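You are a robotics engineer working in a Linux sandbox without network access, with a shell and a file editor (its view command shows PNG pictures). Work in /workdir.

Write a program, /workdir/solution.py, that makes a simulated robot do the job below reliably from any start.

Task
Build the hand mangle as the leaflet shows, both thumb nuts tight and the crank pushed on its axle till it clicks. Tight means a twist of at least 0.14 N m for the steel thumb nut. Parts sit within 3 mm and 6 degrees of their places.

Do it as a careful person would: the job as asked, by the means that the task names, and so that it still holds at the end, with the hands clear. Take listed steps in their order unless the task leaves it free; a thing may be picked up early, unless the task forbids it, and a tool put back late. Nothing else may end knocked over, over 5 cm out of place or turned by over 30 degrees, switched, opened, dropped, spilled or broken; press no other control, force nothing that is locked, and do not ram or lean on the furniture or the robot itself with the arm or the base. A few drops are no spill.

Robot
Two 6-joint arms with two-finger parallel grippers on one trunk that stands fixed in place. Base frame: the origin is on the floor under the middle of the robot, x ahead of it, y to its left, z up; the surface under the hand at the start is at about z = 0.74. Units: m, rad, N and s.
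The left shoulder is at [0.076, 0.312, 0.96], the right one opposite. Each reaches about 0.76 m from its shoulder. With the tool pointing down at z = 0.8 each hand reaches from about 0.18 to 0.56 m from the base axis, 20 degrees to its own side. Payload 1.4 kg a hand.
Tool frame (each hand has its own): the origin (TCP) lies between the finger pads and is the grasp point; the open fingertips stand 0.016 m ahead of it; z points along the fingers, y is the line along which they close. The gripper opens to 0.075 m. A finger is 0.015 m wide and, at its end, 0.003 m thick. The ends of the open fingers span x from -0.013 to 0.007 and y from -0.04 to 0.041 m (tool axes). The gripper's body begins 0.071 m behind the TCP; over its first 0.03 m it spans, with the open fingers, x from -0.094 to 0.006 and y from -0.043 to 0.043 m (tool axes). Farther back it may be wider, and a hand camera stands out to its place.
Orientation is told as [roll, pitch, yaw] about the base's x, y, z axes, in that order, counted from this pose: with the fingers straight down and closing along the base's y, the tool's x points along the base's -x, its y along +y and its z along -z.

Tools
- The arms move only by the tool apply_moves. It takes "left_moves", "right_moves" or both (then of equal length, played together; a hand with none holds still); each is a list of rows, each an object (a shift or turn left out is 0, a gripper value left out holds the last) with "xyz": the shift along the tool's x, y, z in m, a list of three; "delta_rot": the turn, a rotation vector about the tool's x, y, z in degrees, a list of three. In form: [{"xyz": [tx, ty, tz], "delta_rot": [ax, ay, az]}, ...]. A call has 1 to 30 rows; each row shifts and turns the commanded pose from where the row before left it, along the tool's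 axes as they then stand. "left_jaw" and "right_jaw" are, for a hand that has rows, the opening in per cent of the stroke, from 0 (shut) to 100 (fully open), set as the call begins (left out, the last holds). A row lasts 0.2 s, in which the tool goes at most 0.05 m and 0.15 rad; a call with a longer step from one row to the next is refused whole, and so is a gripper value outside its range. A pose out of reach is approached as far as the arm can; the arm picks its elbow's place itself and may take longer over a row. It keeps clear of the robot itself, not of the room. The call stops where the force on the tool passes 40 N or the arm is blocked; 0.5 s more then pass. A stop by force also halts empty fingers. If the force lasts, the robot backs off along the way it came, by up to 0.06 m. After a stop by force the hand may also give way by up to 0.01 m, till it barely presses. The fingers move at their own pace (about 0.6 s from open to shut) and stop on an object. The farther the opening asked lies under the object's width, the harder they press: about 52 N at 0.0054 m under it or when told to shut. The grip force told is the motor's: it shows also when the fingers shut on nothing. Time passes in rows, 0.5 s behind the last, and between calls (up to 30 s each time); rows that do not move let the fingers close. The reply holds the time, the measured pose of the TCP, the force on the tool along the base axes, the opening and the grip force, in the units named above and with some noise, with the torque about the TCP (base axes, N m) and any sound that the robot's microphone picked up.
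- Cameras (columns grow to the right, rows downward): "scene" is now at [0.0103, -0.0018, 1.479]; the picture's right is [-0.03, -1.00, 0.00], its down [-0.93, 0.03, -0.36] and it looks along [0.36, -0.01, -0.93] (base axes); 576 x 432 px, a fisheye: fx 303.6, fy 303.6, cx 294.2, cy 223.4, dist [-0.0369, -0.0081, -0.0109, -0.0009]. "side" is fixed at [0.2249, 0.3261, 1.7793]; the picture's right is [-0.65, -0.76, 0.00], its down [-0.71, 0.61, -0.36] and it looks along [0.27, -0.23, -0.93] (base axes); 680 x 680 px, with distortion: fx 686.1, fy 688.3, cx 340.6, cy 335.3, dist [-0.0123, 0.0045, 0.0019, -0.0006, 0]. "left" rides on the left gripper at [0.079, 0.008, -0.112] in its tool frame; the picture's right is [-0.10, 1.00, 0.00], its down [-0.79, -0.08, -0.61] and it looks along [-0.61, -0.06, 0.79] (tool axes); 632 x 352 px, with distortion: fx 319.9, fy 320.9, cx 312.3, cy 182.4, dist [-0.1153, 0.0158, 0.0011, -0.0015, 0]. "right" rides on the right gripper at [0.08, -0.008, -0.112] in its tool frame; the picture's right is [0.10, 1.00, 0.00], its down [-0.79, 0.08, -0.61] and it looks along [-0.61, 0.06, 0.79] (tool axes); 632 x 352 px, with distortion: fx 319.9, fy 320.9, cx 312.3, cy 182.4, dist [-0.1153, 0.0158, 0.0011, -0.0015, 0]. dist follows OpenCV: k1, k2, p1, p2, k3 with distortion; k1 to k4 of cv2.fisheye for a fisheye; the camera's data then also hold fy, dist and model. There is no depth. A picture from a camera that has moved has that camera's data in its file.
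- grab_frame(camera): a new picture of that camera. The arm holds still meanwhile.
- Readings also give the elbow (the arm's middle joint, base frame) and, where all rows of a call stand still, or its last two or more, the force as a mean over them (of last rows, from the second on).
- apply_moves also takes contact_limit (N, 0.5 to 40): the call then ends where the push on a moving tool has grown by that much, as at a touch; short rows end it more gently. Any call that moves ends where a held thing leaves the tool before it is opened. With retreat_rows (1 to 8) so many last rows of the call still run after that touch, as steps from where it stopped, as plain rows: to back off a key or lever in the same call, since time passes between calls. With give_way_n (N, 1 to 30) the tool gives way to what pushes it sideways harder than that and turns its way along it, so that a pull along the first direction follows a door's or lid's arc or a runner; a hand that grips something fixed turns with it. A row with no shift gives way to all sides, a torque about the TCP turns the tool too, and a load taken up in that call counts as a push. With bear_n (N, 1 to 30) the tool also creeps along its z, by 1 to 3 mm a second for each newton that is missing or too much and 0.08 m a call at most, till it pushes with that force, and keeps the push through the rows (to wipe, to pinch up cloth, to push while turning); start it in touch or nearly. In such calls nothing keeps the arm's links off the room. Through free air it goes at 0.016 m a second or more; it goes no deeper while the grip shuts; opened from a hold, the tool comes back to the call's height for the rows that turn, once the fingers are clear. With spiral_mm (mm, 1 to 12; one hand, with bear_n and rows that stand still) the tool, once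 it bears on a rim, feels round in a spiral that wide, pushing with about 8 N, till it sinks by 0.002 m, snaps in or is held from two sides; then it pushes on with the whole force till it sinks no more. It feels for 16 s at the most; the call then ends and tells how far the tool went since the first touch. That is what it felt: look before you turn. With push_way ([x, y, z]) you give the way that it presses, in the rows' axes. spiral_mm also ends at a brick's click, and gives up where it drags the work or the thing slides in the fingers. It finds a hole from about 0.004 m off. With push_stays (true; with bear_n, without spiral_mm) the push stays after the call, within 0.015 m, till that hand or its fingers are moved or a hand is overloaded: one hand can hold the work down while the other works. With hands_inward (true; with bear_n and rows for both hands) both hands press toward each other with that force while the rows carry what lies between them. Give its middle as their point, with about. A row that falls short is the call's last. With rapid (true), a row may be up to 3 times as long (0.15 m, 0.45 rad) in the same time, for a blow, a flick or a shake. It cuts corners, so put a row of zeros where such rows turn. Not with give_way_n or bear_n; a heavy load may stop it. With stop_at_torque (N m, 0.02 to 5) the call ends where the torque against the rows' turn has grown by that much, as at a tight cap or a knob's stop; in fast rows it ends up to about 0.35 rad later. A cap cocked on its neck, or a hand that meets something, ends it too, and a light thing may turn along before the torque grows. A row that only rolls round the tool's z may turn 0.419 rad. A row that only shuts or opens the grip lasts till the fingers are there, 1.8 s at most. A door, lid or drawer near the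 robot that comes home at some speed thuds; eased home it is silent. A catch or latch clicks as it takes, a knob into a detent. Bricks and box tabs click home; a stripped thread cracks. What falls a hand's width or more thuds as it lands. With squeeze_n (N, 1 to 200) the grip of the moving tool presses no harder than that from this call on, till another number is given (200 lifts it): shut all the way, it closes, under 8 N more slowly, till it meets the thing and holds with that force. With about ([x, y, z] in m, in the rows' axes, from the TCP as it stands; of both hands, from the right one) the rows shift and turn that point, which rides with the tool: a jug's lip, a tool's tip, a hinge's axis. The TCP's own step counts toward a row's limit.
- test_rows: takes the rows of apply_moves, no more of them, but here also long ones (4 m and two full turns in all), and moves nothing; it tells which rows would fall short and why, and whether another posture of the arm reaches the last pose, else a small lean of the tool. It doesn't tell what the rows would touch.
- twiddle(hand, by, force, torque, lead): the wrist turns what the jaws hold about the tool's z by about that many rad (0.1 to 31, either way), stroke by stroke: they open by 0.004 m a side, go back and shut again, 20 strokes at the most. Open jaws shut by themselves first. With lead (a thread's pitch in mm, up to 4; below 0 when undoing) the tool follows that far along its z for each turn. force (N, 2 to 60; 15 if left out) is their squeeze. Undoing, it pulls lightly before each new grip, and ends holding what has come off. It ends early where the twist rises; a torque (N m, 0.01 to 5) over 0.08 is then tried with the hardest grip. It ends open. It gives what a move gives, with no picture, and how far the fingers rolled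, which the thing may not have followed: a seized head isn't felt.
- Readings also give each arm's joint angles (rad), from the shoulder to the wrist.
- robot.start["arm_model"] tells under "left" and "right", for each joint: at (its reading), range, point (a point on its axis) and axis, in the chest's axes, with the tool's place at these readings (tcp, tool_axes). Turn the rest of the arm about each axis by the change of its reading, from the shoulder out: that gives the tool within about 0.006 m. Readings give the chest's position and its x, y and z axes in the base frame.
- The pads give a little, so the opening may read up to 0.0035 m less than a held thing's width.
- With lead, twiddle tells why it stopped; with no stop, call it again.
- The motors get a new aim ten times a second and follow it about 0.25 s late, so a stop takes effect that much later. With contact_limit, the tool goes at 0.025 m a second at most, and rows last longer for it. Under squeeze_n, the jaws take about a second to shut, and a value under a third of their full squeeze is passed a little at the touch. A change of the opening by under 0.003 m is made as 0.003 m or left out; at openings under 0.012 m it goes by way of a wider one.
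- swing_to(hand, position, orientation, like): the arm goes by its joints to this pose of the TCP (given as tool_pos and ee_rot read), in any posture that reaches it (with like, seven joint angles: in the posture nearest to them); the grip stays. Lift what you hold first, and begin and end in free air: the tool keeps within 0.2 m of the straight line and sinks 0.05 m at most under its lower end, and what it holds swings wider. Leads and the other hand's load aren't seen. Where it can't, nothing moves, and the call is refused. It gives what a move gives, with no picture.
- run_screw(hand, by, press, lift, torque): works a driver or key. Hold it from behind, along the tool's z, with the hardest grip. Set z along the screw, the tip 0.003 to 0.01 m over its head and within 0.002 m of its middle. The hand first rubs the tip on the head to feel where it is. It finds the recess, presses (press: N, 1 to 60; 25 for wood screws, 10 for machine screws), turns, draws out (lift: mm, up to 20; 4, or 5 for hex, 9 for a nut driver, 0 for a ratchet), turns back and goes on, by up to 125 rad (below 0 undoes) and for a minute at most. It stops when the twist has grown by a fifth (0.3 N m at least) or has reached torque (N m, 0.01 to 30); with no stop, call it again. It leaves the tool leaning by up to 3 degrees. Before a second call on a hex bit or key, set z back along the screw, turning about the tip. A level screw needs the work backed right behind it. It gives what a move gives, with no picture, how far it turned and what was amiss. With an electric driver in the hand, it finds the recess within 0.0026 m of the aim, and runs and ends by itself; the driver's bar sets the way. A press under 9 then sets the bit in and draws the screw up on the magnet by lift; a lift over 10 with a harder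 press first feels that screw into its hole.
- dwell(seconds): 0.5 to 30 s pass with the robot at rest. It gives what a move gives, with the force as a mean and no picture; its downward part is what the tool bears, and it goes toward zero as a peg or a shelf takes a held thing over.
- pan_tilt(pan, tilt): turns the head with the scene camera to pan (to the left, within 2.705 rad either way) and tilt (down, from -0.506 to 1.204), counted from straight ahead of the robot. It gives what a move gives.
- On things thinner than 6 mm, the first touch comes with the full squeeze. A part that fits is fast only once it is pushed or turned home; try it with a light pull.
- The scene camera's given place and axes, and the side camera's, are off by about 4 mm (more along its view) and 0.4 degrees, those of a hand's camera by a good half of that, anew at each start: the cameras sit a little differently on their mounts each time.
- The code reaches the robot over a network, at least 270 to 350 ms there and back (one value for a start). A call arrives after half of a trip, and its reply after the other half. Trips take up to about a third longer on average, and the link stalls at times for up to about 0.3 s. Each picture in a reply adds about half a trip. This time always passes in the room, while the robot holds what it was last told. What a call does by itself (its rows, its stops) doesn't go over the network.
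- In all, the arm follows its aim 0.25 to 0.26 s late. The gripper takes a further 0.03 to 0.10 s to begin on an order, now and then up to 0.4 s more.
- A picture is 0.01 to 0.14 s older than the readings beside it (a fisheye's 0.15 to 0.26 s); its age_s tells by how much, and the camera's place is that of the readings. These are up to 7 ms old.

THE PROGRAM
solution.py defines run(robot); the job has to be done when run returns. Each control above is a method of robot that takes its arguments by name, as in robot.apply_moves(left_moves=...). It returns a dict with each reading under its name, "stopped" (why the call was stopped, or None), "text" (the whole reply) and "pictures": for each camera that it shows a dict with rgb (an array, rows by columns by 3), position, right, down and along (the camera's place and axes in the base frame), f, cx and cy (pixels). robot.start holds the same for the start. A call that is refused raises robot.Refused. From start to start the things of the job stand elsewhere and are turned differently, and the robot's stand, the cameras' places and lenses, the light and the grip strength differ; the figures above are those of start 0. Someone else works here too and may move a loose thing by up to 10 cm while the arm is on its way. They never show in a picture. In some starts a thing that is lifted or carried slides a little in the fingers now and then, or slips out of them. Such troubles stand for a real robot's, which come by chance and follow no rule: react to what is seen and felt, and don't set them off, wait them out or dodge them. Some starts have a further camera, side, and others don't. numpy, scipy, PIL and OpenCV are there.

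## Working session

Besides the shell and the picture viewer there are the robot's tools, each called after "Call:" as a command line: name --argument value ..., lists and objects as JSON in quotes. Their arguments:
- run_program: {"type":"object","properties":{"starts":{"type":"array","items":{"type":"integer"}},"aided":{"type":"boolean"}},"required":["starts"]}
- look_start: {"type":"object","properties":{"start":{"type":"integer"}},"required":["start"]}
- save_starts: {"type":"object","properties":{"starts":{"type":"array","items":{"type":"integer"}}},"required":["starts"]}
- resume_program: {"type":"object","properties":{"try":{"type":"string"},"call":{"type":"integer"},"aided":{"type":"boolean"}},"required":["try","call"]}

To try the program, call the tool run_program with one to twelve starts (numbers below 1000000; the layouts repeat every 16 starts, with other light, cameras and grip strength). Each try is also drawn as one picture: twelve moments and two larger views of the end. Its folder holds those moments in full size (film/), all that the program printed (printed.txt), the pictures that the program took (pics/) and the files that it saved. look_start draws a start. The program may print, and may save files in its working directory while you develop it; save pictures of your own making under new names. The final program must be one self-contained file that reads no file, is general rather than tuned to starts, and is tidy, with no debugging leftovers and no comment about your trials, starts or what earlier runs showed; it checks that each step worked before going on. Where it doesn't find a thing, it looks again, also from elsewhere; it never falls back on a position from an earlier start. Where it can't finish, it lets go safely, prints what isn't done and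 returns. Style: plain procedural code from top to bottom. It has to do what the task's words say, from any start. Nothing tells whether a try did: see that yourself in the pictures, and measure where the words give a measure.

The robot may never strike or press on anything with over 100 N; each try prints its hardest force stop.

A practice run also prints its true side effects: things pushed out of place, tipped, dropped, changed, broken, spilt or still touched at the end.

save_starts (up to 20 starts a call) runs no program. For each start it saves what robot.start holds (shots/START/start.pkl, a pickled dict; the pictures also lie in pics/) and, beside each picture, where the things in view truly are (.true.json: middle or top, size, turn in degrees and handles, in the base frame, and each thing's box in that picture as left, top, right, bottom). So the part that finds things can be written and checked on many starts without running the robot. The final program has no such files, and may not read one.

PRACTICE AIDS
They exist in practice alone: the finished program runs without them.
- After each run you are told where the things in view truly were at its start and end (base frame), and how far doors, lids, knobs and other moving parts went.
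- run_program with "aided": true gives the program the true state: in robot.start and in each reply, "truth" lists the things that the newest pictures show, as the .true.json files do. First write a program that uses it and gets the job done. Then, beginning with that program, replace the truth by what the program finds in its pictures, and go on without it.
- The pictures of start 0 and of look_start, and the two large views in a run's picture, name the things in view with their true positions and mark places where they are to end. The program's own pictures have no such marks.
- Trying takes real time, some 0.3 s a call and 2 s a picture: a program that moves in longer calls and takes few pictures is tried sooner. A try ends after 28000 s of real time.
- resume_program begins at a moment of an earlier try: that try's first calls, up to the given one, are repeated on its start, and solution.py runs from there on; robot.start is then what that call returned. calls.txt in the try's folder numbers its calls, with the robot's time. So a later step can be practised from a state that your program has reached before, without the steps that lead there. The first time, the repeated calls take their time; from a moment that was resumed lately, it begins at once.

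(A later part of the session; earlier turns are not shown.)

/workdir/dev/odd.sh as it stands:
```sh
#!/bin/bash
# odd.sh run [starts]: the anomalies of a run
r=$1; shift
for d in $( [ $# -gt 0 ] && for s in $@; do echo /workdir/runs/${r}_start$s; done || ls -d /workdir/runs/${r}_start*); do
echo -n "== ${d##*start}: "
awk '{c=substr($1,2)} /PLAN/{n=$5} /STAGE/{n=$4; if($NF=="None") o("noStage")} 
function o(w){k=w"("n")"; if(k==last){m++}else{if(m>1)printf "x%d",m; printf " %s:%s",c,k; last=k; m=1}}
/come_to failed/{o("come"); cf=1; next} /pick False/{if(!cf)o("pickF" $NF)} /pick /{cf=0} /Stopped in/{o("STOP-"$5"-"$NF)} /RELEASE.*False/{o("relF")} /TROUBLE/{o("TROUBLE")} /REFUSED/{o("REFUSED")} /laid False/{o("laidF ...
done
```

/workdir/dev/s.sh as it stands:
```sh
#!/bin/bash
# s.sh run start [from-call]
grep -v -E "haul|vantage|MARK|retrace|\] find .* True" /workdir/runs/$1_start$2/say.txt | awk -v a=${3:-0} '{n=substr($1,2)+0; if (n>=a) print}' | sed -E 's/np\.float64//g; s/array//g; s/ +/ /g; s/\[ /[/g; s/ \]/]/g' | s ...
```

```bash
cd /workdir; ls runs/020_start64 runs/020_start64/pics | head -24; head -c 1500 runs/020_start64/calls.txt; ls runs/020_start64/pics | wc -l; df -h /workdir | tail -1; du -sh runs/* | sort -k2 | awk '{print substr($2,6,3), $1}' | tail -40 | tr '\n' ' '
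```

```text
runs/020_start64:
calls.txt
film
film.png
log.pkl
pics
printed.txt
say.txt
solution.py

runs/020_start64/pics:
000_left.json
000_left.png
000_right.json
000_right.png
000_scene.json
000_scene.png
000_side.json
000_side.png
005_scene.json
005_scene.png
008_left.json
008_left.png
012_left.json
1 4.2 s apply_moves
2 5.8 s pan_tilt
3 7.2 s dwell
4 7.6 s grab_frame
5 13.1 s apply_moves
6 13.5 s grab_frame
7 17.0 s apply_moves
8 19.1 s apply_moves
9 19.4 s grab_frame
10 22.1 s apply_moves
11 22.5 s grab_frame
12 26.4 s apply_moves
13 26.8 s grab_frame
14 29.4 s apply_moves
15 29.8 s grab_frame
16 34.9 s apply_moves
17 40.0 s apply_moves
18 40.4 s grab_frame
19 44.8 s apply_moves
20 45.8 s swing_to
21 47.9 s apply_moves
22 48.3 s grab_frame
23 51.0 s apply_moves
24 51.3 s grab_frame
25 54.0 s apply_moves
26 54.4 s grab_frame
27 57.0 s apply_moves
28 57.4 s grab_frame
29 59.6 s apply_moves
30 60.0 s grab_frame
31 62.6 s apply_moves
32 63.0 s grab_frame
33 95.9 s apply_moves
34 96.2 s grab_frame
35 128.5 s apply_moves
36 131.4 s apply_moves
37 131.8 s grab_frame
38 135.7 s apply_moves
39 138.0 s apply_moves
40 140.1 s apply_moves
41 142.3 s apply_moves
42 142.7 s grab_frame
43 146.0 s apply_moves
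44 148.3 s apply_moves
45 149.6 s apply_moves
46 151.1 s apply_moves
47 153.6 s apply_moves
48 154.0 s grab_frame
49 163.3 s apply_moves
50 168.1 s apply_moves
51 171.0 s apply_moves
52 171.4 s grab_frame
53 175.2 s apply_moves
54 177.5 s apply_moves
55 180.4 s apply_moves
56 184.0 s apply_moves
57 184.3 s grab_frame
58 187.7 s apply_moves
59 189.9 s apply_moves
60 191.2 s apply_moves
61 192.7 s apply_moves
62 194.8 s apply_moves
63 195.2 s grab_frame
64 201.8 s apply_moves
65 206.6 s apply_moves
66 209.7 s apply_moves
67 210.1 s grab_frame
68 214.4 s apply_moves
69 216.7 s apply414
/dev/vda        252G   33G   49G  40% /
017 21M 017 32M 017 14M 017 111M 018 1.2G 018 683M 018 627M 018 1019M 018 622M 018 1.2G 018 581M 018 958M 018 916M 018 1.2G 018 907M 018 953M 019 814M 019 626M 019 599M 019 575M 019 575M 019 753M 019 639M 019 547M 019 649M 019 656M 019 724M 019 498M 020 811M 020 661M 020 738M 020 978M 020 559M 020 755M 020 780M 020 634M 020 872M 020 733M 020 639M 020 302M 
```

```bash
cd /workdir; cat dev/harness.py | head -120; cat src/a_geometry.py | head -30
```

```text
# ================= dev harness (never in the final program)
import pickle, copy, time as _time, os, json, traceback
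np.set_printoptions(precision=1, suppress=True, linewidth=200)
TimeUp = type('TimeUp', (Exception,), {})
DEV = dict(began=_time.time(), minutes=108, calls=0, time=0, log=None, truth=None)


def _state():
    return dict(world=world, things=things, arms=arms)


def record(kind, **data):
    if DEV['log'] is None:
        DEV['log'] = open('log.pkl', 'wb')
    pickle.dump(dict(kind=kind, call=DEV['calls'], time=DEV['time'], **data), DEV['log'])
    DEV['log'].flush()


class Spy:
    def __init__(self, robot):
        self.robot, self.start, self.Refused = robot, robot.start, robot.Refused
        record('start', reply=robot.start)

    def __getattr__(self, name):
        def call(**k):
            if _time.time() - DEV['began'] > DEV['minutes'] * 60:
                say('OUT OF TIME')
                raise TimeUp()
            r = getattr(self.robot, name)(**k)
            DEV['calls'] += 1
            DEV['time'] = r.get('time', DEV['time'])
            if name == 'grab_frame':
                DEV['truth'] = r.get('truth')
                for t in DEV['truth'] or []:
                    if t['name'] == 'pressure bar' and abs(t['centre'][2] - .766) < .0015 and 'bar' in things and not things['bar']['hand'] and not DEV.get('bar_moved'):
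                        DEV['board'] = shift(t['centre']) @ turn(EZ, ((t['yaw'] + 180) % 180 - 90) * DEG) @ at(190, 10, -15)
            DEV['bar_moved'] = DEV.get('bar_moved') or 'bar' in things and things['bar']['hand']
            if name == 'grab_frame':
                record('picture', reply=r, state=_state(), camera=k['camera'])
            else:
                record('move', name=name, reply=r, aims={h: a['aim'] for h, a in arms.items()},
                       options={a: b for a, b in k.items() if not a.endswith('_moves')},
                       rows={a: b for a, b in k.items() if a.endswith('_moves')})
            if r.get('heard'):
                say('HEARD', r['heard'])
            DEV['reply'] = r if name != 'grab_frame' else DEV.get('reply')
            if 'stop_at_torque' in k:
                DEV['twist'] = r
            if name == 'apply_moves' and 'out of reach' in r['text']:
                say('SHORT', [l for l in r['text'].split('\n') if 'out of reach' in l][0][:150])
            if r.get('stopped'):
                say('STOPPED', name, r['stopped'])
            return r
        return call


def say(*a):
    print(f"[{DEV['calls']} {DEV['time']:.0f}s]", *a, file=open("say.txt", "a"))


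TRUE_NAMES = dict(pan='drip pan', frame='side frame', lower_bearing='lower bearing', upper_bearing='upper bearing', buffer='rubber buffer',
                  lower_roller='lower roller', upper_roller='upper roller', bar='pressure bar', apron='feed apron', nut='steel thumb nut', crank='mangle crank')


def true_of(name):
    """the nearest true thing of that kind, in the board's frame"""
    T = DEV['truth'] or []
    if 'board' not in DEV or name not in things:
        return None
    c = [(move(inv(DEV['board']), np.array(t['centre'])), t) for t in T if t['name'] == TRUE_NAMES.get(KINDS[name])]
    if not c:
        return None
    p, t = min(c, key=lambda o: np.linalg.norm(o[0] - middle(name)))
    return f"true {p * 1e3} yaw {t['yaw']} tilt {t['tilt']} est-true {(middle(name) - p) * 1e3}"


def _watch(name, after):
    inner = globals()[name]

    def outer(*a, **k):
        try:
            r = inner(*a, **k)
        except Stopped as e:
            if not getattr(e, 'said', False):
                say('Stopped in', name, e)
                e.said = True
            raise
        try:
            after(r, *a, **k)
        except Exception as e:
            say('watch failed', name, repr(e))
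        return r
    globals()[name] = outer


def _lateral(name, step, plan):
    T = seating(name, step, plan)
    m = miss(plan['hand'], T, leading_points(name, T))
    return m.mean(0) * 1e3, round(np.linalg.norm(np.cross(m, way_in(KINDS[name])), axis=1).max() * 1e3, 1)


def _lean(T):
    return round(np.degrees(np.arccos(np.clip(-T[2, 2], -1, 1))))


_watch('find', lambda r, robot, name: say('find', name, r, r and middle(name) * 1e3, true_of(name)))
_watch('direct_plan', lambda p, name, step, later=None: say('PLAN', step, name, p['hand'], 'score %.2f/%.2f' % (p['score'], p['ideal']), 'w %.0f' % (p['width'] * 1e3), 'drop', p['drop'], 'lean', _lean(own_pose(name) @ p['take']), _lean(p['goal'])))
_watch('staging_plan', lambda p, name, step, later=None: say('STAGE', name, middle(name) * 1e3, 'up', own_pose(name)[2, :3], p and (p['hand'], float(round(p['score'], 1)), p['rest'][:3, 3] * 1e3, p['rest'][2, :3], _lean(own_pose(name) @ p['take']), _lean(p['goal']))))
_watch('come_to', lambda r, robot, hand, name, plan: r or say(' come_to failed', name, name in things and middle(name) * 1e3))
_watch('pick', lambda r, robot, name, plan: say(' pick', r, 'o %.1f' % (arms[plan['hand']]['opening'] * 1e3)))
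_watch('lay_down', lambda r, robot, name, plan: say(' laid', name in things and middle(name) * 1e3, true_of(name)))
_watch('retrace', lambda r, pics, name, sigma, least=.15, rating=0: r[1] > least and say(' retrace', name, np.array(r) * 10))
_watch('vantage', lambda r, hand, name, *a: say(' vantage', hand, '%.1f' % r[0]))
_watch('check_grip', lambda r, robot, name, eyes: r or say(' grip looks wrong', true_of(name)))
_watch('line_up', lambda r, robot, name, step, plan, nudge: say(' lined', nudge * 1e3, *_lateral(name, step, plan), [round(float(p['matches'].get(name, (0, 0))[0]), 2) for p in album[-2:]], true_of(name)))
_watch('sink', lambda r, robot, name, step, plan, end: say(' sink %.1f' % (r * 1e3), *_lateral(name, step, plan)))
_watch('release', lambda r, robot, name, step, plan: say(' RELEASE', name, r, r and round(displacement(name) * 1e3, 1), true_of(name)))
_watch('drag_board', lambda r, robot, goal, tol: say('DRAG', r, board_error(goal) * 1e3, untwist(inv(stand())) * 1e3, DEV.get('board', np.eye(4))[:3, 3] * 1e3))
"""Builds the hand mangle.

Everything is reckoned in the frame of the work board: the origin lies on the board under the middle of the
mangle's base, x points away from the robot, y along the rollers, z up. Shapes are given in mm, poses in m.
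"""
import collections
import contextlib
import itertools
import os

os.environ.setdefault("OMP_NUM_THREADS", "1")
os.environ.setdefault("OPENBLAS_NUM_THREADS", "1")

import cv2
import numpy as np
from scipy.spatial import ConvexHull
from scipy.spatial.transform import Rotation

cv2.setNumThreads(1)
MM = 1e-3
DEG = np.pi / 180
EX, EY, EZ = np.eye(3)


# ---------------------------------------------------------------- poses (single or stacked)

def unit(v):
    return v / np.maximum(np.linalg.norm(v, axis=-1, keepdims=True), 1e-12)
```

```bash
cd /workdir; rm -rf /tmp/src_021; cp -r src /tmp/src_021; sed -i 's/minutes=108/minutes=112/' dev/harness.py; ./mk dev/harness.py dev/x_second.py
```

```text
3094 solution.py
```

Call:
run_program --starts '[72,73,74,75,76,77,78,79,80,81,82,83]' --aided false

```text
start 72: the program ran to its end; ended at 2543 s after 988 calls; force stops 0; side effects: none; picture: runs/021_start72/film.png
truly, at the start (base frame, m): drip pan middle [0.556, -0.294, 0.76], turned -158.0 degrees; side frame middle [0.65, 0.265, 0.798], turned 0.0 degrees; lower bearing middle [0.348, 0.099, 0.76], turned 134.0 degrees; upper bearing middle [0.406, 0.241, 0.765], turned -85.0 degrees; rubber buffer middle [0.455, -0.025, 0.759], turned 176.0 degrees; side frame middle [0.575, 0.265, 0.798], turned 0.0 degrees; lower bearing middle [0.325, 0.222, 0.749], turned 100.0 degrees; upper bearing middle [0.332, 0.332, 0.759], turned -124.0 degrees; rubber buffer middle [0.352, -0.211, 0.759], turned -77.0 degrees; lower roller middle [0.53, 0.411, 0.768], turned -90.0 degrees; upper roller middle [0.519, 0.347, 0.768], turned -90.0 degrees; pressure bar middle [0.405, 0.06, 0.766], turned -90.0 degrees; feed apron middle [0.624, -0.125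, 0.779], turned -23.0 degrees; steel thumb nut middle [0.329, 0.008, 0.748], turned -70.0 degrees; steel thumb nut middle [0.415, -0.274, 0.759], turned -76.0 degrees; mangle crank middle [0.458, -0.17, 0.763], turned -90.0 degrees
truly, at the end (base frame, m): drip pan middle [0.586, 0.067, 0.782], turned -91.0 degrees; side frame middle [0.585, -0.029, 0.82], turned 90.0 degrees; lower bearing middle [0.585, -0.029, 0.804], turned 90.0 degrees; upper bearing middle [0.585, 0.166, 0.865], turned -90.0 degrees; side frame middle [0.586, 0.166, 0.82], turned -90.0 degrees; lower bearing middle [0.585, 0.166, 0.804], turned -90.0 degrees; upper bearing middle [0.585, -0.029, 0.865], turned -90.0 degrees; rubber buffer middle [0.585, -0.03, 0.879], turned -109.0 degrees; lower roller middle [0.585, 0.069, 0.815], turned 180.0 degrees; upper roller middle [0.586, 0.059, 0.849], turned 0.0 degrees; pressure bar middle [0.585, 0.069, 0.893], turned -90.0 degrees; feed apron middle [0.531, 0.069, 0.801], turned -90.0 degrees; steel thumb nut middle [0.604, 0.165, 0.909], turned 65.0 degrees; steel thumb nut middle [0.568, -0.029, 0.909], turned -174.0 degrees; mangle crank middle [0.586, -0.082, 0.819], turned 0.0 degrees; yellow t-shirt middle [0.617, -0.546, 0.766], its own corners (two of the hem, then the upper outer ends) [[0.635, -0.554, 0.741], [0.601, -0.496, 0.741], [0.579, -0.459, 0.745], [0.683, -0.619, 0.741]], the middle of its top edge [0.616, -0.431, 0.741], 24% lying open
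The mangle is built.

start 73: the program ran to its end; ended at 3065 s after 1197 calls; force stops 0; side effects: none; picture: runs/021_start73/film.png
truly, at the start (base frame, m): drip pan middle [0.514, -0.315, 0.76], turned -4.0 degrees; side frame middle [0.6, 0.215, 0.798], turned 0.0 degrees; lower bearing middle [0.31, 0.305, 0.76], turned -108.0 degrees; upper bearing middle [0.286, 0.18, 0.759], turned -90.0 degrees; rubber buffer middle [0.429, 0.055, 0.759], turned 114.0 degrees; side frame middle [0.525, 0.215, 0.798], turned 0.0 degrees; lower bearing middle [0.484, 0.209, 0.76], turned -121.0 degrees; upper bearing middle [0.296, 0.255, 0.765], turned -160.0 degrees; rubber buffer middle [0.279, -0.097, 0.748], turned -115.0 degrees; lower roller middle [0.48, 0.361, 0.768], turned -90.0 degrees; upper roller middle [0.469, 0.297, 0.768], turned -90.0 degrees; pressure bar middle [0.355, 0.01, 0.766], turned -90.0 degrees; feed apron middle [0.545, -0.235, 0.779], turned 0.0 degrees; steel thumb nut middle [0.433, -0.081, 0.759], turned -38.0 degrees; steel thumb nut middle [0.279, -0.352, 0.748], turned 99.0 degrees; mangle crank middle [0.408, -0.22, 0.763], turned -90.0 degrees
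truly, at the end (base frame, m): drip pan middle [0.541, 0.018, 0.782], turned 90.0 degrees; side frame middle [0.54, -0.078, 0.82], turned 90.0 degrees; lower bearing middle [0.539, 0.117, 0.804], turned -90.0 degrees; upper bearing middle [0.541, -0.078, 0.865], turned -89.0 degrees; rubber buffer middle [0.539, 0.117, 0.877], turned 179.0 degrees; side frame middle [0.539, 0.117, 0.82], turned -90.0 degrees; lower bearing middle [0.54, -0.078, 0.804], turned -90.0 degrees; upper bearing middle [0.539, 0.117, 0.865], turned -89.0 degrees; rubber buffer middle [0.54, -0.078, 0.878], turned -98.0 degrees; lower roller middle [0.539, 0.019, 0.815], turned -180.0 degrees; upper roller middle [0.54, 0.01, 0.849], turned 1.0 degrees; pressure bar middle [0.54, 0.019, 0.893], turned -90.0 degrees; feed apron middle [0.485, 0.019, 0.801], turned 90.0 degrees; steel thumb nut middle [0.557, 0.116, 0.909], turned 4.0 degrees; steel thumb nut middle [0.523, -0.078, 0.909], turned 144.0 degrees; mangle crank middle [0.544, -0.131, 0.819], turned 1.0 degrees
The mangle is built.

start 74: the program ran to its end; ended at 1467 s after 438 calls; force stops 0; side effects: none; picture: runs/021_start74/film.png
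truly, at the start (base frame, m): drip pan middle [0.565, -0.347, 0.76], turned 35.0 degrees; side frame middle [0.6, 0.215, 0.798], turned 0.0 degrees; lower bearing middle [0.435, -0.007, 0.76], turned 6.0 degrees; upper bearing middle [0.301, 0.137, 0.765], turned 3.0 degrees; rubber buffer middle [0.28, -0.071, 0.749], turned 97.0 degrees; side frame middle [0.525, 0.215, 0.798], turned 0.0 degrees; lower bearing middle [0.31, 0.328, 0.76], turned 13.0 degrees; upper bearing middle [0.299, -0.145, 0.765], turned 6.0 degrees; rubber buffer middle [0.275, 0.049, 0.748], turned 142.0 degrees; lower roller middle [0.48, 0.361, 0.768], turned -90.0 degrees; upper roller middle [0.469, 0.297, 0.768], turned -90.0 degrees; pressure bar middle [0.355, 0.01, 0.766], turned -90.0 degrees; feed apron middle [0.545, -0.235, 0.779], turned 0.0 degrees; steel thumb nut middle [0.282, -0.266, 0.751], turned 52.0 degrees; steel thumb nut middle [0.394, -0.329, 0.759], turned 18.0 degrees; mangle crank middle [0.408, -0.22, 0.763], turned -90.0 degrees
truly, at the end (base frame, m): drip pan middle [0.568, -0.348, 0.76], turned 36.0 degrees; side frame middle [0.6, 0.215, 0.798], turned 0.0 degrees; lower bearing middle [0.435, -0.007, 0.76], turned 6.0 degrees; upper bearing middle [0.377, 0.188, 0.765], turned 60.0 degrees; rubber buffer middle [0.407, -0.326, 0.759], turned -127.0 degrees; side frame middle [0.525, 0.215, 0.798], turned 0.0 degrees; lower bearing middle [0.31, 0.328, 0.76], turned 13.0 degrees; upper bearing middle [0.44, 0.221, 0.765], turned 120.0 degrees; rubber buffer middle [0.445, -0.136, 0.759], turned -143.0 degrees; lower roller middle [0.48, 0.361, 0.768], turned -90.0 degrees; upper roller middle [0.469, 0.297, 0.768], turned -90.0 degrees; pressure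 bar middle [0.355, 0.01, 0.766], turned -90.0 degrees; feed apron middle [0.53, -0.254, 0.77], turned 0.0 degrees; steel thumb nut middle [0.502, -0.299, 0.759], turned -40.0 degrees; steel thumb nut middle [0.336, -0.297, 0.759], turned 21.0 degrees; mangle crank middle [0.408, -0.22, 0.763], turned -90.0 degrees
Not done: not all parts were found.

start 75: the program ran to its end; ended at 2735 s after 1050 calls; force stops 0; side effects: none; picture: runs/021_start75/film.png
truly, at the start (base frame, m): drip pan middle [0.548, -0.405, 0.76], turned -76.0 degrees; side frame middle [0.6, 0.165, 0.798], turned 0.0 degrees; lower bearing middle [0.483, 0.182, 0.76], turned 18.0 degrees; upper bearing middle [0.276, 0.143, 0.758], turned -133.0 degrees; rubber buffer middle [0.404, -0.359, 0.759], turned -2.0 degrees; side frame middle [0.525, 0.165, 0.798], turned 0.0 degrees; lower bearing middle [0.279, 0.007, 0.749], turned 6.0 degrees; upper bearing middle [0.437, 0.002, 0.765], turned -131.0 degrees; rubber buffer middle [0.284, -0.125, 0.748], turned -145.0 degrees; lower roller middle [0.48, 0.311, 0.768], turned -90.0 degrees; upper roller middle [0.469, 0.247, 0.768], turned -90.0 degrees; pressure bar middle [0.355, -0.04, 0.766], turned -90.0 degrees; feed apron middle [0.545, -0.285, 0.779], turned 0.0 degrees; steel thumb nut middle [0.281, -0.323, 0.751], turned 100.0 degrees; steel thumb nut middle [0.41, -0.151, 0.759], turned 166.0 degrees; mangle crank middle [0.408, -0.27, 0.763], turned -90.0 degrees
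truly, at the end (base frame, m): drip pan middle [0.53, -0.03, 0.782], turned 90.0 degrees; side frame middle [0.531, -0.125, 0.82], turned 90.0 degrees; lower bearing middle [0.529, 0.07, 0.804], turned 90.0 degrees; upper bearing middle [0.53, 0.07, 0.865], turned 90.0 degrees; rubber buffer middle [0.532, -0.125, 0.877], turned -97.0 degrees; side frame middle [0.53, 0.07, 0.82], turned -90.0 degrees; lower bearing middle [0.531, -0.125, 0.804], turned -90.0 degrees; upper bearing middle [0.532, -0.125, 0.865], turned -90.0 degrees; rubber buffer middle [0.528, 0.07, 0.878], turned 144.0 degrees; lower roller middle [0.53, -0.028, 0.815], turned -180.0 degrees; upper roller middle [0.531, -0.037, 0.849], turned 0.0 degrees; pressure bar middle [0.531, -0.028, 0.893], turned -89.0 degrees; feed apron middle [0.476, -0.028, 0.801], turned -89.0 degrees; steel thumb nut middle [0.548, 0.069, 0.909], turned -98.0 degrees; steel thumb nut middle [0.514, -0.125, 0.909], turned 67.0 degrees; mangle crank middle [0.533, -0.178, 0.819], turned 1.0 degrees
The mangle is built.

start 76: the program ran to its end; ended at 2721 s after 1114 calls; force stops 0; side effects: none; picture: runs/021_start76/film.png
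truly, at the start (base frame, m): drip pan middle [0.637, -0.307, 0.76], turned -125.0 degrees; side frame middle [0.65, 0.265, 0.798], turned 0.0 degrees; lower bearing middle [0.349, 0.26, 0.76], turned -99.0 degrees; upper bearing middle [0.331, 0.126, 0.759], turned -142.0 degrees; rubber buffer middle [0.462, 0.166, 0.759], turned -99.0 degrees; side frame middle [0.575, 0.265, 0.798], turned 0.0 degrees; lower bearing middle [0.397, 0.249, 0.76], turned -58.0 degrees; upper bearing middle [0.346, 0.011, 0.765], turned 174.0 degrees; rubber buffer middle [0.423, -0.33, 0.749], turned -162.0 degrees; lower roller middle [0.53, 0.411, 0.768], turned -90.0 degrees; upper roller middle [0.519, 0.347, 0.768], turned -90.0 degrees; pressure bar middle [0.405, 0.06, 0.766], turned -90.0 degrees; feed apron middle [0.595, -0.185, 0.779], turned 0.0 degrees; steel thumb nut middle [0.382, -0.275, 0.759], turned 170.0 degrees; steel thumb nut middle [0.452, -0.278, 0.759], turned 120.0 degrees; mangle crank middle [0.458, -0.17, 0.763], turned -90.0 degrees
truly, at the end (base frame, m): drip pan middle [0.579, 0.061, 0.782], turned -91.0 degrees; side frame middle [0.577, -0.034, 0.82], turned 89.0 degrees; lower bearing middle [0.577, -0.034, 0.804], turned 89.0 degrees; upper bearing middle [0.58, 0.161, 0.865], turned -91.0 degrees; rubber buffer middle [0.579, 0.16, 0.879], turned -69.0 degrees; side frame middle [0.58, 0.16, 0.82], turned -91.0 degrees; lower bearing middle [0.58, 0.16, 0.804], turned -91.0 degrees; upper bearing middle [0.578, -0.035, 0.865], turned 89.0 degrees; rubber buffer middle [0.577, -0.035, 0.878], turned 12.0 degrees; lower roller middle [0.578, 0.064, 0.815], turned 179.0 degrees; upper roller middle [0.579, 0.053, 0.849], turned -1.0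 degrees; pressure bar middle [0.579, 0.063, 0.894], turned -91.0 degrees; feed apron middle [0.524, 0.063, 0.801], turned 89.0 degrees; steel thumb nut middle [0.598, 0.159, 0.909], turned -82.0 degrees; steel thumb nut middle [0.561, -0.034, 0.909], turned 95.0 degrees; mangle crank middle [0.578, -0.087, 0.819], turned -1.0 degrees
The mangle is built.

start 77: the program ran to its end; ended at 2402 s after 944 calls; force stops 0; side effects: none; picture: runs/021_start77/film.png
truly, at the start (base frame, m): drip pan middle [0.555, -0.279, 0.76], turned -166.0 degrees; side frame middle [0.6, 0.265, 0.798], turned 0.0 degrees; lower bearing middle [0.431, 0.089, 0.76], turned -85.0 degrees; upper bearing middle [0.386, 0.293, 0.765], turned -149.0 degrees; rubber buffer middle [0.306, -0.184, 0.759], turned 18.0 degrees; side frame middle [0.525, 0.265, 0.798], turned 0.0 degrees; lower bearing middle [0.414, 0.022, 0.76], turned -118.0 degrees; upper bearing middle [0.282, 0.116, 0.759], turned 148.0 degrees; rubber buffer middle [0.448, -0.102, 0.759], turned -16.0 degrees; lower roller middle [0.48, 0.411, 0.768], turned -90.0 degrees; upper roller middle [0.469, 0.347, 0.768], turned -90.0 degrees; pressure bar middle [0.355, 0.06, 0.766], turned -90.0 degrees; feed apron middle [0.545, -0.185, 0.779], turned 0.0 degrees; steel thumb nut middle [0.414, -0.265, 0.759], turned -71.0 degrees; steel thumb nut middle [0.338, -0.133, 0.759], turned 152.0 degrees; mangle crank middle [0.408, -0.17, 0.763], turned -90.0 degrees
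truly, at the end (base frame, m): drip pan middle [0.537, 0.069, 0.782], turned -90.0 degrees; side frame middle [0.536, -0.029, 0.82], turned 90.0 degrees; lower bearing middle [0.537, 0.166, 0.804], turned -90.0 degrees; upper bearing middle [0.537, 0.166, 0.865], turned -90.0 degrees; rubber buffer middle [0.537, -0.029, 0.877], turned 2.0 degrees; side frame middle [0.537, 0.166, 0.82], turned -90.0 degrees; lower bearing middle [0.537, -0.028, 0.804], turned 90.0 degrees; upper bearing middle [0.536, -0.029, 0.865], turned -90.0 degrees; rubber buffer middle [0.539, 0.166, 0.879], turned 31.0 degrees; lower roller middle [0.537, 0.068, 0.815], turned 180.0 degrees; upper roller middle [0.536, 0.059, 0.849], turned 0.0 degrees; pressure bar middle [0.537, 0.068, 0.893], turned -90.0 degrees; feed apron middle [0.481, 0.068, 0.801], turned -90.0 degrees; steel thumb nut middle [0.519, -0.029, 0.909], turned -98.0 degrees; steel thumb nut middle [0.554, 0.165, 0.909], turned -50.0 degrees; mangle crank middle [0.537, -0.082, 0.819], turned 0.0 degrees
The mangle is built.

start 78: the program ran to its end; ended at 2570 s after 1009 calls; force stops 0; side effects: none; picture: runs/021_start78/film.png
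truly, at the start (base frame, m): drip pan middle [0.662, -0.384, 0.76], turned -160.0 degrees; side frame middle [0.65, 0.165, 0.798], turned 0.0 degrees; lower bearing middle [0.326, 0.087, 0.754], turned 39.0 degrees; upper bearing middle [0.359, 0.18, 0.765], turned -7.0 degrees; rubber buffer middle [0.483, 0.071, 0.759], turned 173.0 degrees; side frame middle [0.575, 0.165, 0.798], turned 0.0 degrees; lower bearing middle [0.469, -0.09, 0.76], turned -88.0 degrees; upper bearing middle [0.333, 0.232, 0.759], turned -102.0 degrees; rubber buffer middle [0.369, -0.231, 0.759], turned 31.0 degrees; lower roller middle [0.53, 0.311, 0.768], turned -90.0 degrees; upper roller middle [0.519, 0.247, 0.768], turned -90.0 degrees; pressure bar middle [0.405, -0.04, 0.766], turned -90.0 degrees; feed apron middle [0.582, -0.214, 0.779], turned 5.0 degrees; steel thumb nut middle [0.33, -0.149, 0.751], turned 119.0 degrees; steel thumb nut middle [0.499, -0.367, 0.759], turned -80.0 degrees; mangle crank middle [0.458, -0.27, 0.763], turned -90.0 degrees
truly, at the end (base frame, m): drip pan middle [0.574, -0.029, 0.782], turned -91.0 degrees; side frame middle [0.573, -0.125, 0.82], turned 90.0 degrees; lower bearing middle [0.573, 0.07, 0.804], turned -90.0 degrees; upper bearing middle [0.573, 0.07, 0.865], turned -90.0 degrees; rubber buffer middle [0.572, 0.07, 0.877], turned -113.0 degrees; side frame middle [0.574, 0.069, 0.82], turned -90.0 degrees; lower bearing middle [0.573, -0.125, 0.804], turned -90.0 degrees; upper bearing middle [0.573, -0.125, 0.865], turned -90.0 degrees; rubber buffer middle [0.573, -0.125, 0.878], turned 96.0 degrees; lower roller middle [0.573, -0.028, 0.815], turned 180.0 degrees; upper roller middle [0.574, -0.038, 0.849], turned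 0.0 degrees; pressure bar middle [0.574, -0.029, 0.893], turned -90.0 degrees; feed apron middle [0.519, -0.028, 0.801], turned 90.0 degrees; steel thumb nut middle [0.592, 0.069, 0.909], turned -90.0 degrees; steel thumb nut middle [0.555, -0.125, 0.909], turned 4.0 degrees; mangle crank middle [0.574, -0.178, 0.819], turned 178.0 degrees
The mangle is built.

start 79: the program ran to its end; ended at 2666 s after 1073 calls; force stops 0; side effects: none; picture: runs/021_start79/film.png
truly, at the start (base frame, m): drip pan middle [0.545, -0.315, 0.76], turned 0.0 degrees; side frame middle [0.6, 0.215, 0.798], turned 0.0 degrees; lower bearing middle [0.285, 0.289, 0.756], turned -153.0 degrees; upper bearing middle [0.424, 0.068, 0.765], turned 173.0 degrees; rubber buffer middle [0.431, -0.314, 0.759], turned -56.0 degrees; side frame middle [0.525, 0.215, 0.798], turned 0.0 degrees; lower bearing middle [0.301, 0.245, 0.76], turned -38.0 degrees; upper bearing middle [0.276, -0.009, 0.754], turned -7.0 degrees; rubber buffer middle [0.274, -0.267, 0.749], turned 61.0 degrees; lower roller middle [0.48, 0.361, 0.768], turned -90.0 degrees; upper roller middle [0.469, 0.297, 0.768], turned -90.0 degrees; pressure bar middle [0.355, 0.01, 0.766], turned -90.0 degrees; feed apron middle [0.545, -0.235, 0.779], turned 0.0 degrees; steel thumb nut middle [0.332, -0.382, 0.748], turned 109.0 degrees; steel thumb nut middle [0.375, -0.319, 0.759], turned -94.0 degrees; mangle crank middle [0.408, -0.22, 0.763], turned -90.0 degrees
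truly, at the end (base frame, m): drip pan middle [0.523, 0.016, 0.782], turned 88.0 degrees; side frame middle [0.521, -0.08, 0.82], turned 89.0 degrees; lower bearing middle [0.521, -0.079, 0.804], turned 89.0 degrees; upper bearing middle [0.522, -0.079, 0.865], turned 89.0 degrees; rubber buffer middle [0.521, -0.079, 0.879], turned -114.0 degrees; side frame middle [0.525, 0.115, 0.82], turned -91.0 degrees; lower bearing middle [0.524, 0.115, 0.804], turned -91.0 degrees; upper bearing middle [0.525, 0.115, 0.865], turned 89.0 degrees; lower roller middle [0.523, 0.017, 0.815], turned 179.0 degrees; upper roller middle [0.523, 0.008, 0.849], turned -1.0 degrees; pressure bar middle [0.523, 0.018, 0.893], turned -91.0 degrees; feed apron middle [0.469, 0.018, 0.801], turned 89.0 degrees; steel thumb nut middle [0.543, 0.114, 0.909], turned -60.0 degrees; steel thumb nut middle [0.504, -0.079, 0.909], turned -64.0 degrees; mangle crank middle [0.521, -0.133, 0.819], turned 0.0 degrees; yellow t-shirt middle [0.567, -0.596, 0.766], its own corners (two of the hem, then the upper outer ends) [[0.585, -0.604, 0.741], [0.551, -0.546, 0.741], [0.529, -0.509, 0.745], [0.633, -0.669, 0.741]], the middle of its top edge [0.566, -0.481, 0.741], 24% lying open
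The mangle is built.

start 80: the program ran to its end; ended at 2509 s after 1009 calls; force stops 0; side effects: none; picture: runs/021_start80/film.png
truly, at the start (base frame, m): drip pan middle [0.595, -0.265, 0.76], turned 0.0 degrees; side frame middle [0.65, 0.265, 0.798], turned 0.0 degrees; lower bearing middle [0.524, 0.233, 0.76], turned 48.0 degrees; upper bearing middle [0.369, 0.231, 0.765], turned -175.0 degrees; rubber buffer middle [0.493, 0.109, 0.759], turned -171.0 degrees; side frame middle [0.575, 0.265, 0.798], turned 0.0 degrees; lower bearing middle [0.348, 0.11, 0.76], turned -114.0 degrees; upper bearing middle [0.441, 0.283, 0.765], turned 85.0 degrees; rubber buffer middle [0.464, -0.029, 0.759], turned 147.0 degrees; lower roller middle [0.53, 0.411, 0.768], turned -90.0 degrees; upper roller middle [0.519, 0.347, 0.768], turned -90.0 degrees; pressure bar middle [0.405, 0.06, 0.766], turned -90.0 degrees; feed apron middle [0.595, -0.185, 0.779], turned 0.0 degrees; steel thumb nut middle [0.384, -0.148, 0.759], turned 179.0 degrees; steel thumb nut middle [0.464, -0.326, 0.751], turned -114.0 degrees; mangle crank middle [0.458, -0.17, 0.763], turned -90.0 degrees
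truly, at the end (base frame, m): drip pan middle [0.581, 0.066, 0.782], turned 89.0 degrees; side frame middle [0.58, -0.03, 0.82], turned 90.0 degrees; lower bearing middle [0.58, -0.03, 0.804], turned 90.0 degrees; upper bearing middle [0.58, -0.03, 0.865], turned -90.0 degrees; rubber buffer middle [0.581, 0.165, 0.877], turned -138.0 degrees; side frame middle [0.581, 0.164, 0.82], turned -90.0 degrees; lower bearing middle [0.581, 0.164, 0.804], turned -90.0 degrees; upper bearing middle [0.582, 0.164, 0.865], turned 90.0 degrees; lower roller middle [0.58, 0.067, 0.815], turned 180.0 degrees; upper roller middle [0.581, 0.057, 0.849], turned 0.0 degrees; pressure bar middle [0.582, 0.067, 0.892], turned -90.0 degrees; feed apron middle [0.526, 0.067, 0.801], turned 90.0 degrees; steel thumb nut middle [0.599, 0.164, 0.909], turned -96.0 degrees; steel thumb nut middle [0.563, -0.03, 0.909], turned 49.0 degrees; mangle crank middle [0.582, -0.084, 0.819], turned 0.0 degrees; yellow t-shirt middle [0.617, -0.546, 0.766], its own corners (two of the hem, then the upper outer ends) [[0.635, -0.554, 0.741], [0.601, -0.496, 0.741], [0.579, -0.459, 0.745], [0.683, -0.619, 0.741]], the middle of its top edge [0.616, -0.431, 0.741], 24% lying open
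The mangle is built.

start 81: the program ran to its end; ended at 2559 s after 1028 calls; force stops 0; side effects: none; picture: runs/021_start81/film.png
truly, at the start (base frame, m): drip pan middle [0.595, -0.365, 0.76], turned 0.0 degrees; side frame middle [0.65, 0.165, 0.798], turned 0.0 degrees; lower bearing middle [0.333, 0.089, 0.756], turned 104.0 degrees; upper bearing middle [0.524, 0.193, 0.765], turned 47.0 degrees; rubber buffer middle [0.428, -0.345, 0.759], turned 119.0 degrees; side frame middle [0.575, 0.165, 0.798], turned 0.0 degrees; lower bearing middle [0.484, 0.047, 0.76], turned -165.0 degrees; upper bearing middle [0.347, -0.155, 0.765], turned -168.0 degrees; rubber buffer middle [0.654, -0.435, 0.748], turned 138.0 degrees; lower roller middle [0.53, 0.311, 0.768], turned -90.0 degrees; upper roller middle [0.519, 0.247, 0.768], turned -90.0 degrees; pressure bar middle [0.405, -0.04, 0.766], turned -90.0 degrees; feed apron middle [0.592, -0.233, 0.779], turned 163.0 degrees; steel thumb nut middle [0.466, -0.399, 0.759], turned -27.0 degrees; steel thumb nut middle [0.428, -0.19, 0.759], turned -26.0 degrees; mangle crank middle [0.458, -0.27, 0.763], turned -90.0 degrees
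truly, at the end (base frame, m): drip pan middle [0.584, -0.029, 0.782], turned 90.0 degrees; side frame middle [0.584, -0.126, 0.82], turned 90.0 degrees; lower bearing middle [0.584, 0.068, 0.804], turned 90.0 degrees; upper bearing middle [0.584, 0.069, 0.865], turned 90.0 degrees; rubber buffer middle [0.583, -0.127, 0.879], turned 64.0 degrees; side frame middle [0.584, 0.068, 0.82], turned -90.0 degrees; lower bearing middle [0.584, -0.126, 0.804], turned -90.0 degrees; upper bearing middle [0.584, -0.126, 0.865], turned 90.0 degrees; rubber buffer middle [0.584, 0.068, 0.878], turned -146.0 degrees; lower roller middle [0.584, -0.029, 0.815], turned 180.0 degrees; upper roller middle [0.583, -0.039, 0.849], turned 0.0 degrees; pressure bar middle [0.585, -0.029, 0.894], turned -90.0 degrees; feed apron middle [0.529, -0.029, 0.801], turned -90.0 degrees; steel thumb nut middle [0.567, -0.126, 0.909], turned -50.0 degrees; steel thumb nut middle [0.602, 0.068, 0.909], turned 22.0 degrees; mangle crank middle [0.584, -0.179, 0.819], turned 1.0 degrees
The mangle is built.

start 82: the program ran to its end; ended at 2884 s after 1122 calls; force stops 0; side effects: none; picture: runs/021_start82/film.png
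truly, at the start (base frame, m): drip pan middle [0.689, -0.38, 0.76], turned -26.0 degrees; side frame middle [0.65, 0.165, 0.798], turned 0.0 degrees; lower bearing middle [0.334, 0.143, 0.755], turned -99.0 degrees; upper bearing middle [0.329, -0.043, 0.758], turned 8.0 degrees; rubber buffer middle [0.477, 0.081, 0.759], turned -118.0 degrees; side frame middle [0.575, 0.165, 0.798], turned 0.0 degrees; lower bearing middle [0.355, 0.223, 0.76], turned -58.0 degrees; upper bearing middle [0.332, -0.092, 0.759], turned 53.0 degrees; rubber buffer middle [0.536, -0.414, 0.759], turned -135.0 degrees; lower roller middle [0.53, 0.311, 0.768], turned -90.0 degrees; upper roller middle [0.519, 0.247, 0.768], turned -90.0 degrees; pressure bar middle [0.405, -0.04, 0.766], turned -90.0 degrees; feed apron middle [0.595, -0.285, 0.779], turned 0.0 degrees; steel thumb nut middle [0.405, -0.342, 0.759], turned 61.0 degrees; steel thumb nut middle [0.328, -0.31, 0.752], turned 94.0 degrees; mangle crank middle [0.458, -0.27, 0.763], turned -90.0 degrees
truly, at the end (base frame, m): drip pan middle [0.582, -0.028, 0.782], turned 89.0 degrees; side frame middle [0.582, -0.127, 0.82], turned 90.0 degrees; lower bearing middle [0.582, -0.127, 0.804], turned 90.0 degrees; upper bearing middle [0.582, 0.068, 0.865], turned 90.0 degrees; rubber buffer middle [0.581, 0.068, 0.877], turned -174.0 degrees; side frame middle [0.582, 0.068, 0.82], turned -90.0 degrees; lower bearing middle [0.583, 0.068, 0.804], turned -90.0 degrees; upper bearing middle [0.582, -0.127, 0.865], turned -90.0 degrees; rubber buffer middle [0.582, -0.127, 0.879], turned -21.0 degrees; lower roller middle [0.582, -0.028, 0.815], turned 180.0 degrees; upper roller middle [0.582, -0.039, 0.849], turned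 0.0 degrees; pressure bar middle [0.582, -0.03, 0.893], turned -90.0 degrees; feed apron middle [0.527, -0.029, 0.801], turned -90.0 degrees; steel thumb nut middle [0.564, -0.126, 0.909], turned 73.0 degrees; steel thumb nut middle [0.6, 0.067, 0.909], turned 157.0 degrees; mangle crank middle [0.581, -0.18, 0.819], turned 1.0 degrees
The mangle is built.

start 83: the program ran to its end; ended at 2236 s after 919 calls; force stops 0; side effects: none; picture: runs/021_start83/film.png
truly, at the start (base frame, m): drip pan middle [0.511, -0.351, 0.76], turned 99.0 degrees; side frame middle [0.6, 0.215, 0.798], turned 0.0 degrees; lower bearing middle [0.485, 0.204, 0.76], turned 82.0 degrees; upper bearing middle [0.422, 0.239, 0.765], turned -62.0 degrees; rubber buffer middle [0.296, 0.078, 0.759], turned 68.0 degrees; side frame middle [0.525, 0.215, 0.798], turned 0.0 degrees; lower bearing middle [0.312, 0.323, 0.76], turned -64.0 degrees; upper bearing middle [0.438, 0.067, 0.765], turned -130.0 degrees; rubber buffer middle [0.266, -0.149, 0.748], turned 68.0 degrees; lower roller middle [0.48, 0.361, 0.768], turned -90.0 degrees; upper roller middle [0.469, 0.297, 0.768], turned -90.0 degrees; pressure bar middle [0.355, 0.01, 0.766], turned -90.0 degrees; feed apron middle [0.642, -0.292, 0.779], turned 41.0 degrees; steel thumb nut middle [0.391, -0.349, 0.759], turned 50.0 degrees; steel thumb nut middle [0.47, -0.156, 0.759], turned -5.0 degrees; mangle crank middle [0.408, -0.22, 0.763], turned -90.0 degrees
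truly, at the end (base frame, m): drip pan middle [0.534, 0.016, 0.782], turned -92.0 degrees; side frame middle [0.531, -0.08, 0.82], turned 89.0 degrees; lower bearing middle [0.531, -0.079, 0.804], turned 89.0 degrees; upper bearing middle [0.536, 0.115, 0.865], turned -91.0 degrees; rubber buffer middle [0.536, 0.115, 0.879], turned 68.0 degrees; side frame middle [0.536, 0.115, 0.82], turned -91.0 degrees; lower bearing middle [0.536, 0.115, 0.804], turned -91.0 degrees; rubber buffer middle [0.532, -0.079, 0.877], turned 39.0 degrees; lower roller middle [0.534, 0.017, 0.815], turned 179.0 degrees; upper roller middle [0.533, 0.008, 0.849], turned -1.0 degrees; pressure bar middle [0.534, 0.017, 0.893], turned -91.0 degrees; feed apron middle [0.479, 0.018, 0.801], turned 89.0 degrees; steel thumb nut middle [0.515, -0.08, 0.909], turned 162.0 degrees; steel thumb nut middle [0.553, 0.114, 0.909], turned 9.0 degrees; mangle crank middle [0.53, -0.133, 0.819], turned 0.0 degrees; yellow t-shirt middle [0.567, -0.596, 0.766], its own corners (two of the hem, then the upper outer ends) [[0.585, -0.604, 0.741], [0.551, -0.546, 0.741], [0.529, -0.509, 0.745], [0.633, -0.669, 0.741]], the middle of its top edge [0.566, -0.481, 0.741], 24% lying open
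The mangle is built.
```

```bash
cd /workdir
dev/odd.sh 021; echo; for s in 72 73 75 76 77 78 79 80 81 82 83; do echo -n "$s: "; grep -E "HEARD|TIGHTEN|PRESS" runs/021_start$s/say.txt | awk '{printf "%s %s %s %s; ", substr($1,2), $3, $4, $5}'; echo; done
```

```text
== 72:  160:come(pan) 251:lined4(frame_1) 876:!try_step-one(crank)x2 end 2542s]
== 73:  200:relF(pan)x3 300:!come_to-course(pan) 657:relF(buffer_1) 798:lined3(nut_1) 1030:!pick-one(apron) end 3065s]
== 74:  42:!lay_down-one(apron) 133:findF(apron) 194:come(buffer_2)x3 306:findF(buffer_2)x2 403:pickF33.8(buffer_2) end 1466s]
== 75:  38:come(pan)x2 119:come(nut_2) 610:come(nut_1) 803:!lay_down-one(apron) 829:laidF(apron) 881:!line_up-right(apron) 955:lined4(apron) end 2734s]
== 76:  515:relF(buffer_1) 706:!try_step-in(nut_1) 793:lined14(nut_1) end 2721s]
== 77:  end 2402s]
== 78:  179:relF(pan) end 2570s]
== 79:  77:!lay_down-down(lB1) 113:!lay_down-down(nut_2)x4 314:come(lB2) 708:!try_step-in(nut_2) 742:lined9(nut_2) end 2666s]
== 80:  226:relF(pan) end 2509s]
== 81:  95:come(pan) 328:lined3(lB2)x2 357:come(lR) 529:relF(buffer_2) 865:!try_step-one(apron) end 2559s]
== 82:  57:come(apron) 79:laidF(apron) 191:!lay_down-reach(nut_2)x5 410:!come_to-back(lB1)x2 end 2884s]
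== 83:  218:lined6(frame_1) 467:relF(buffer_2) 637:lined4(nut_2) end 2236s]

72: 743 TIGHTEN nut_1 True; 819 TIGHTEN nut_2 True; 946 HEARD snap ; 950 PRESS True ; 
73: 929 TIGHTEN nut_2 True; 1006 TIGHTEN nut_1 True; 1159 HEARD snap ; 1163 PRESS True ; 
75: 717 TIGHTEN nut_1 True; 794 TIGHTEN nut_2 True; 1011 HEARD snap ; 1015 PRESS True ; 
76: 902 TIGHTEN nut_1 True; 986 TIGHTEN nut_2 True; 1073 HEARD snap ; 1077 PRESS True ; 
77: 744 TIGHTEN nut_1 True; 833 TIGHTEN nut_2 True; 905 HEARD snap ; 909 PRESS True ; 
78: 761 TIGHTEN nut_1 True; 880 TIGHTEN nut_2 True; 967 HEARD snap ; 971 PRESS True ; 
79: 879 TIGHTEN nut_1 True; 958 TIGHTEN nut_2 True; 1035 HEARD snap ; 1039 PRESS True ; 
80: 781 TIGHTEN nut_1 True; 869 TIGHTEN nut_2 True; 967 HEARD snap ; 971 PRESS True ; 
81: 755 TIGHTEN nut_1 True; 843 TIGHTEN nut_2 True; 985 HEARD snap ; 989 PRESS True ; 
82: 927 TIGHTEN nut_1 True; 1004 TIGHTEN nut_2 True; 1079 HEARD snap ; 1083 PRESS True ; 
83: 721 TIGHTEN nut_1 True; 810 TIGHTEN nut_2 True; 881 HEARD snap ; 885 PRESS True ; 
```

```bash
cd /workdir; dev/s.sh 021 74 | head -90; grep -c . runs/021_start74/say.txt; grep "find " runs/021_start74/say.txt | cut -c1-100
```

```text
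[34 97s] STAGE apron [-0.4 -255.3 28.] up [0. 0. 1.] ('right', 6.9, ([4., -178., 0.]), ([0., 0., 1.]), 10, 10)
[41 126s] pick True o 39.1
[42 128s] STOPPED apply_moves stopped in row 6 (right hand): the held thing left the tool
[42 128s] Stopped in lay_down stopped in row 6 (right hand): the held thing left the tool
[43 130s] freed
[133 449s] find apron False False None
[133 449s] STAGE upper_bearing_1 [-244.5 116.7 13.9] up [0. -0. 1.] ('left', 6.7, ([-168., 166., 0.]), ([0., 0., 1.]), 20, 20)
[139 470s] inward [-186. 115.4 62.1]
[139 470s] pick True o 25.1
[147 485s] laid [-168.2 168. 13.9] None
[147 485s] STAGE upper_bearing_2 [-246.3 -165.1 14.] up [-0. 0. 1.] ('left', 6.5, ([-104., 198., 0.]), ([0., 0., 1.]), 20, 20)
[153 505s] inward [-189.1 -169.2 60.]
[153 505s] pick True o 25.1
[161 522s] laid [-105.5 200.6 13.9] None
[161 522s] STAGE nut_2 [-264.4 -286. -0.3] up [0.6 0.4 0.7] ('right', 6.1, ([-40., -314., 0.]), ([0., 0., 1.]), 14, 40)
[168 546s] inward [-192.2 -285.8 54.9]
[168 546s] pick True o 23.6
[176 562s] laid [-43.8 -318.4 8.5] None
[176 562s] STAGE buffer_1 [-270.2 28.9 -2.8] up [0. -0. 1.] ('right', 6.5, ([-104., -154., 0.]), ([0., 0., 1.]), 10, 10)
[182 586s] inward [-189.1 28.5 52.7]
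[182 586s] pick True o 16.3
[191 605s] laid [-100.2 -155.4 8.] None
[191 605s] STAGE buffer_2 [-266.7 -91.5 -3.1] up [-0. 0.2 1.] ('right', 6.2, ([-104., -346., 0.]), ([0., 0., 1.]), 10, 0)
[194 615s] come_to failed buffer_2 [-264.9 -90.8 -2.9]
[194 615s] pick False o 34.6
[194 615s] STAGE buffer_2 [-264.9 -90.8 -2.9] up [-0.1 0.2 1.] ('left', 6.4, ([-136., -90., 0.]), ([0., 0., 1.]), 3, 10)
[199 635s] come_to failed buffer_2 [-265.9 -91.4 -3.1]
[199 635s] pick False o 34.2
[199 635s] STAGE buffer_2 [-265.9 -91.4 -3.1] up [-0.1 0.2 1.] ('right', 6.1, ([-104., -346., 0.]), ([0., 0., 1.]), 10, 0)
[204 655s] come_to failed buffer_2 [-265.1 -90.8 -3.]
[204 655s] pick False o 34.6
[204 655s] STAGE buffer_2 [-265.1 -90.8 -3.] up [-0.1 0.2 1.] ('right', 6.4, ([-104., -346., 0.]), ([0., 0., 1.]), 9, 0)
[210 676s] inward [-191.3 -87.2 55.3]
[210 676s] pick True o 17.1
[218 691s] laid [-105.3 -346.8 8.] None
[306 997s] find apron False False None
[392 1335s] STAGE buffer_2 [-106.2 -348.9 9.6] up [1. 0.1 0.1] ('right', 5.4, ([-104., -346., 0.]), ([0., 0., 1.]), 16, 50)
[403 1375s] pick False o 33.8
[409 1390s] STAGE buffer_2 [-106.8 -348.4 9.9] up [-0.1 -1. -0.2] ('right', 5.7, ([-136. , -354. , 10.1]), ([-1., 0., 0.]), 6, 10)
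[415 1410s] pick True o 16.3
[423 1425s] laid [-137.6 -338.3 9.7] None
[423 1425s] STAGE buffer_2 [-137.6 -338.3 9.7] up [-1. -0. -0.1] ('right', 5.8, ([-136., -346., 0.]), ([0., 0., 1.]), 27, 50)
[429 1444s] pick True o 16.7
[437 1462s] laid [-137.8 -345.9 8.] None
103
[32 63s] find pan True [  19.7 -366.9    9. ] None
[32 63s] find apron True [  -0.4 -255.3   28. ] None
[32 63s] find crank True [-138.3 -240.3   12.4] None
[32 63s] find upper_bearing_1 True [-245.   116.8   14.3] None
[32 63s] find upper_bearing_2 True [-246.8 -165.3   14.1] None
[32 63s] find lower_bearing_1 True [-110.3  -27.     9.4] None
[32 63s] find lower_bearing_2 True [-235.5  308.5    9.3] None
[32 63s] find nut_1 True [-151.9 -349.1    8.8] None
[32 63s] find nut_2 True [-264.4 -285.8    0. ] None
[32 63s] find buffer_1 True [-270.9   28.8   -2.6] None
[34 97s] find buffer_2 True [-265.9  -91.3   -3.3] None
[133 449s] find apron False False None
[218 691s] find pan True [  23.3 -367.4    8.7] None
[306 997s] find apron False False None
[306 997s] find nut_2 True [ -43.6 -318.8    9.3] None
[306 997s] find pan True [  23.4 -368.1    8.2] None
[392 1335s] find apron False False None
[409 1390s] find buffer_2 True [-106.8 -348.4    9.9] None
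```

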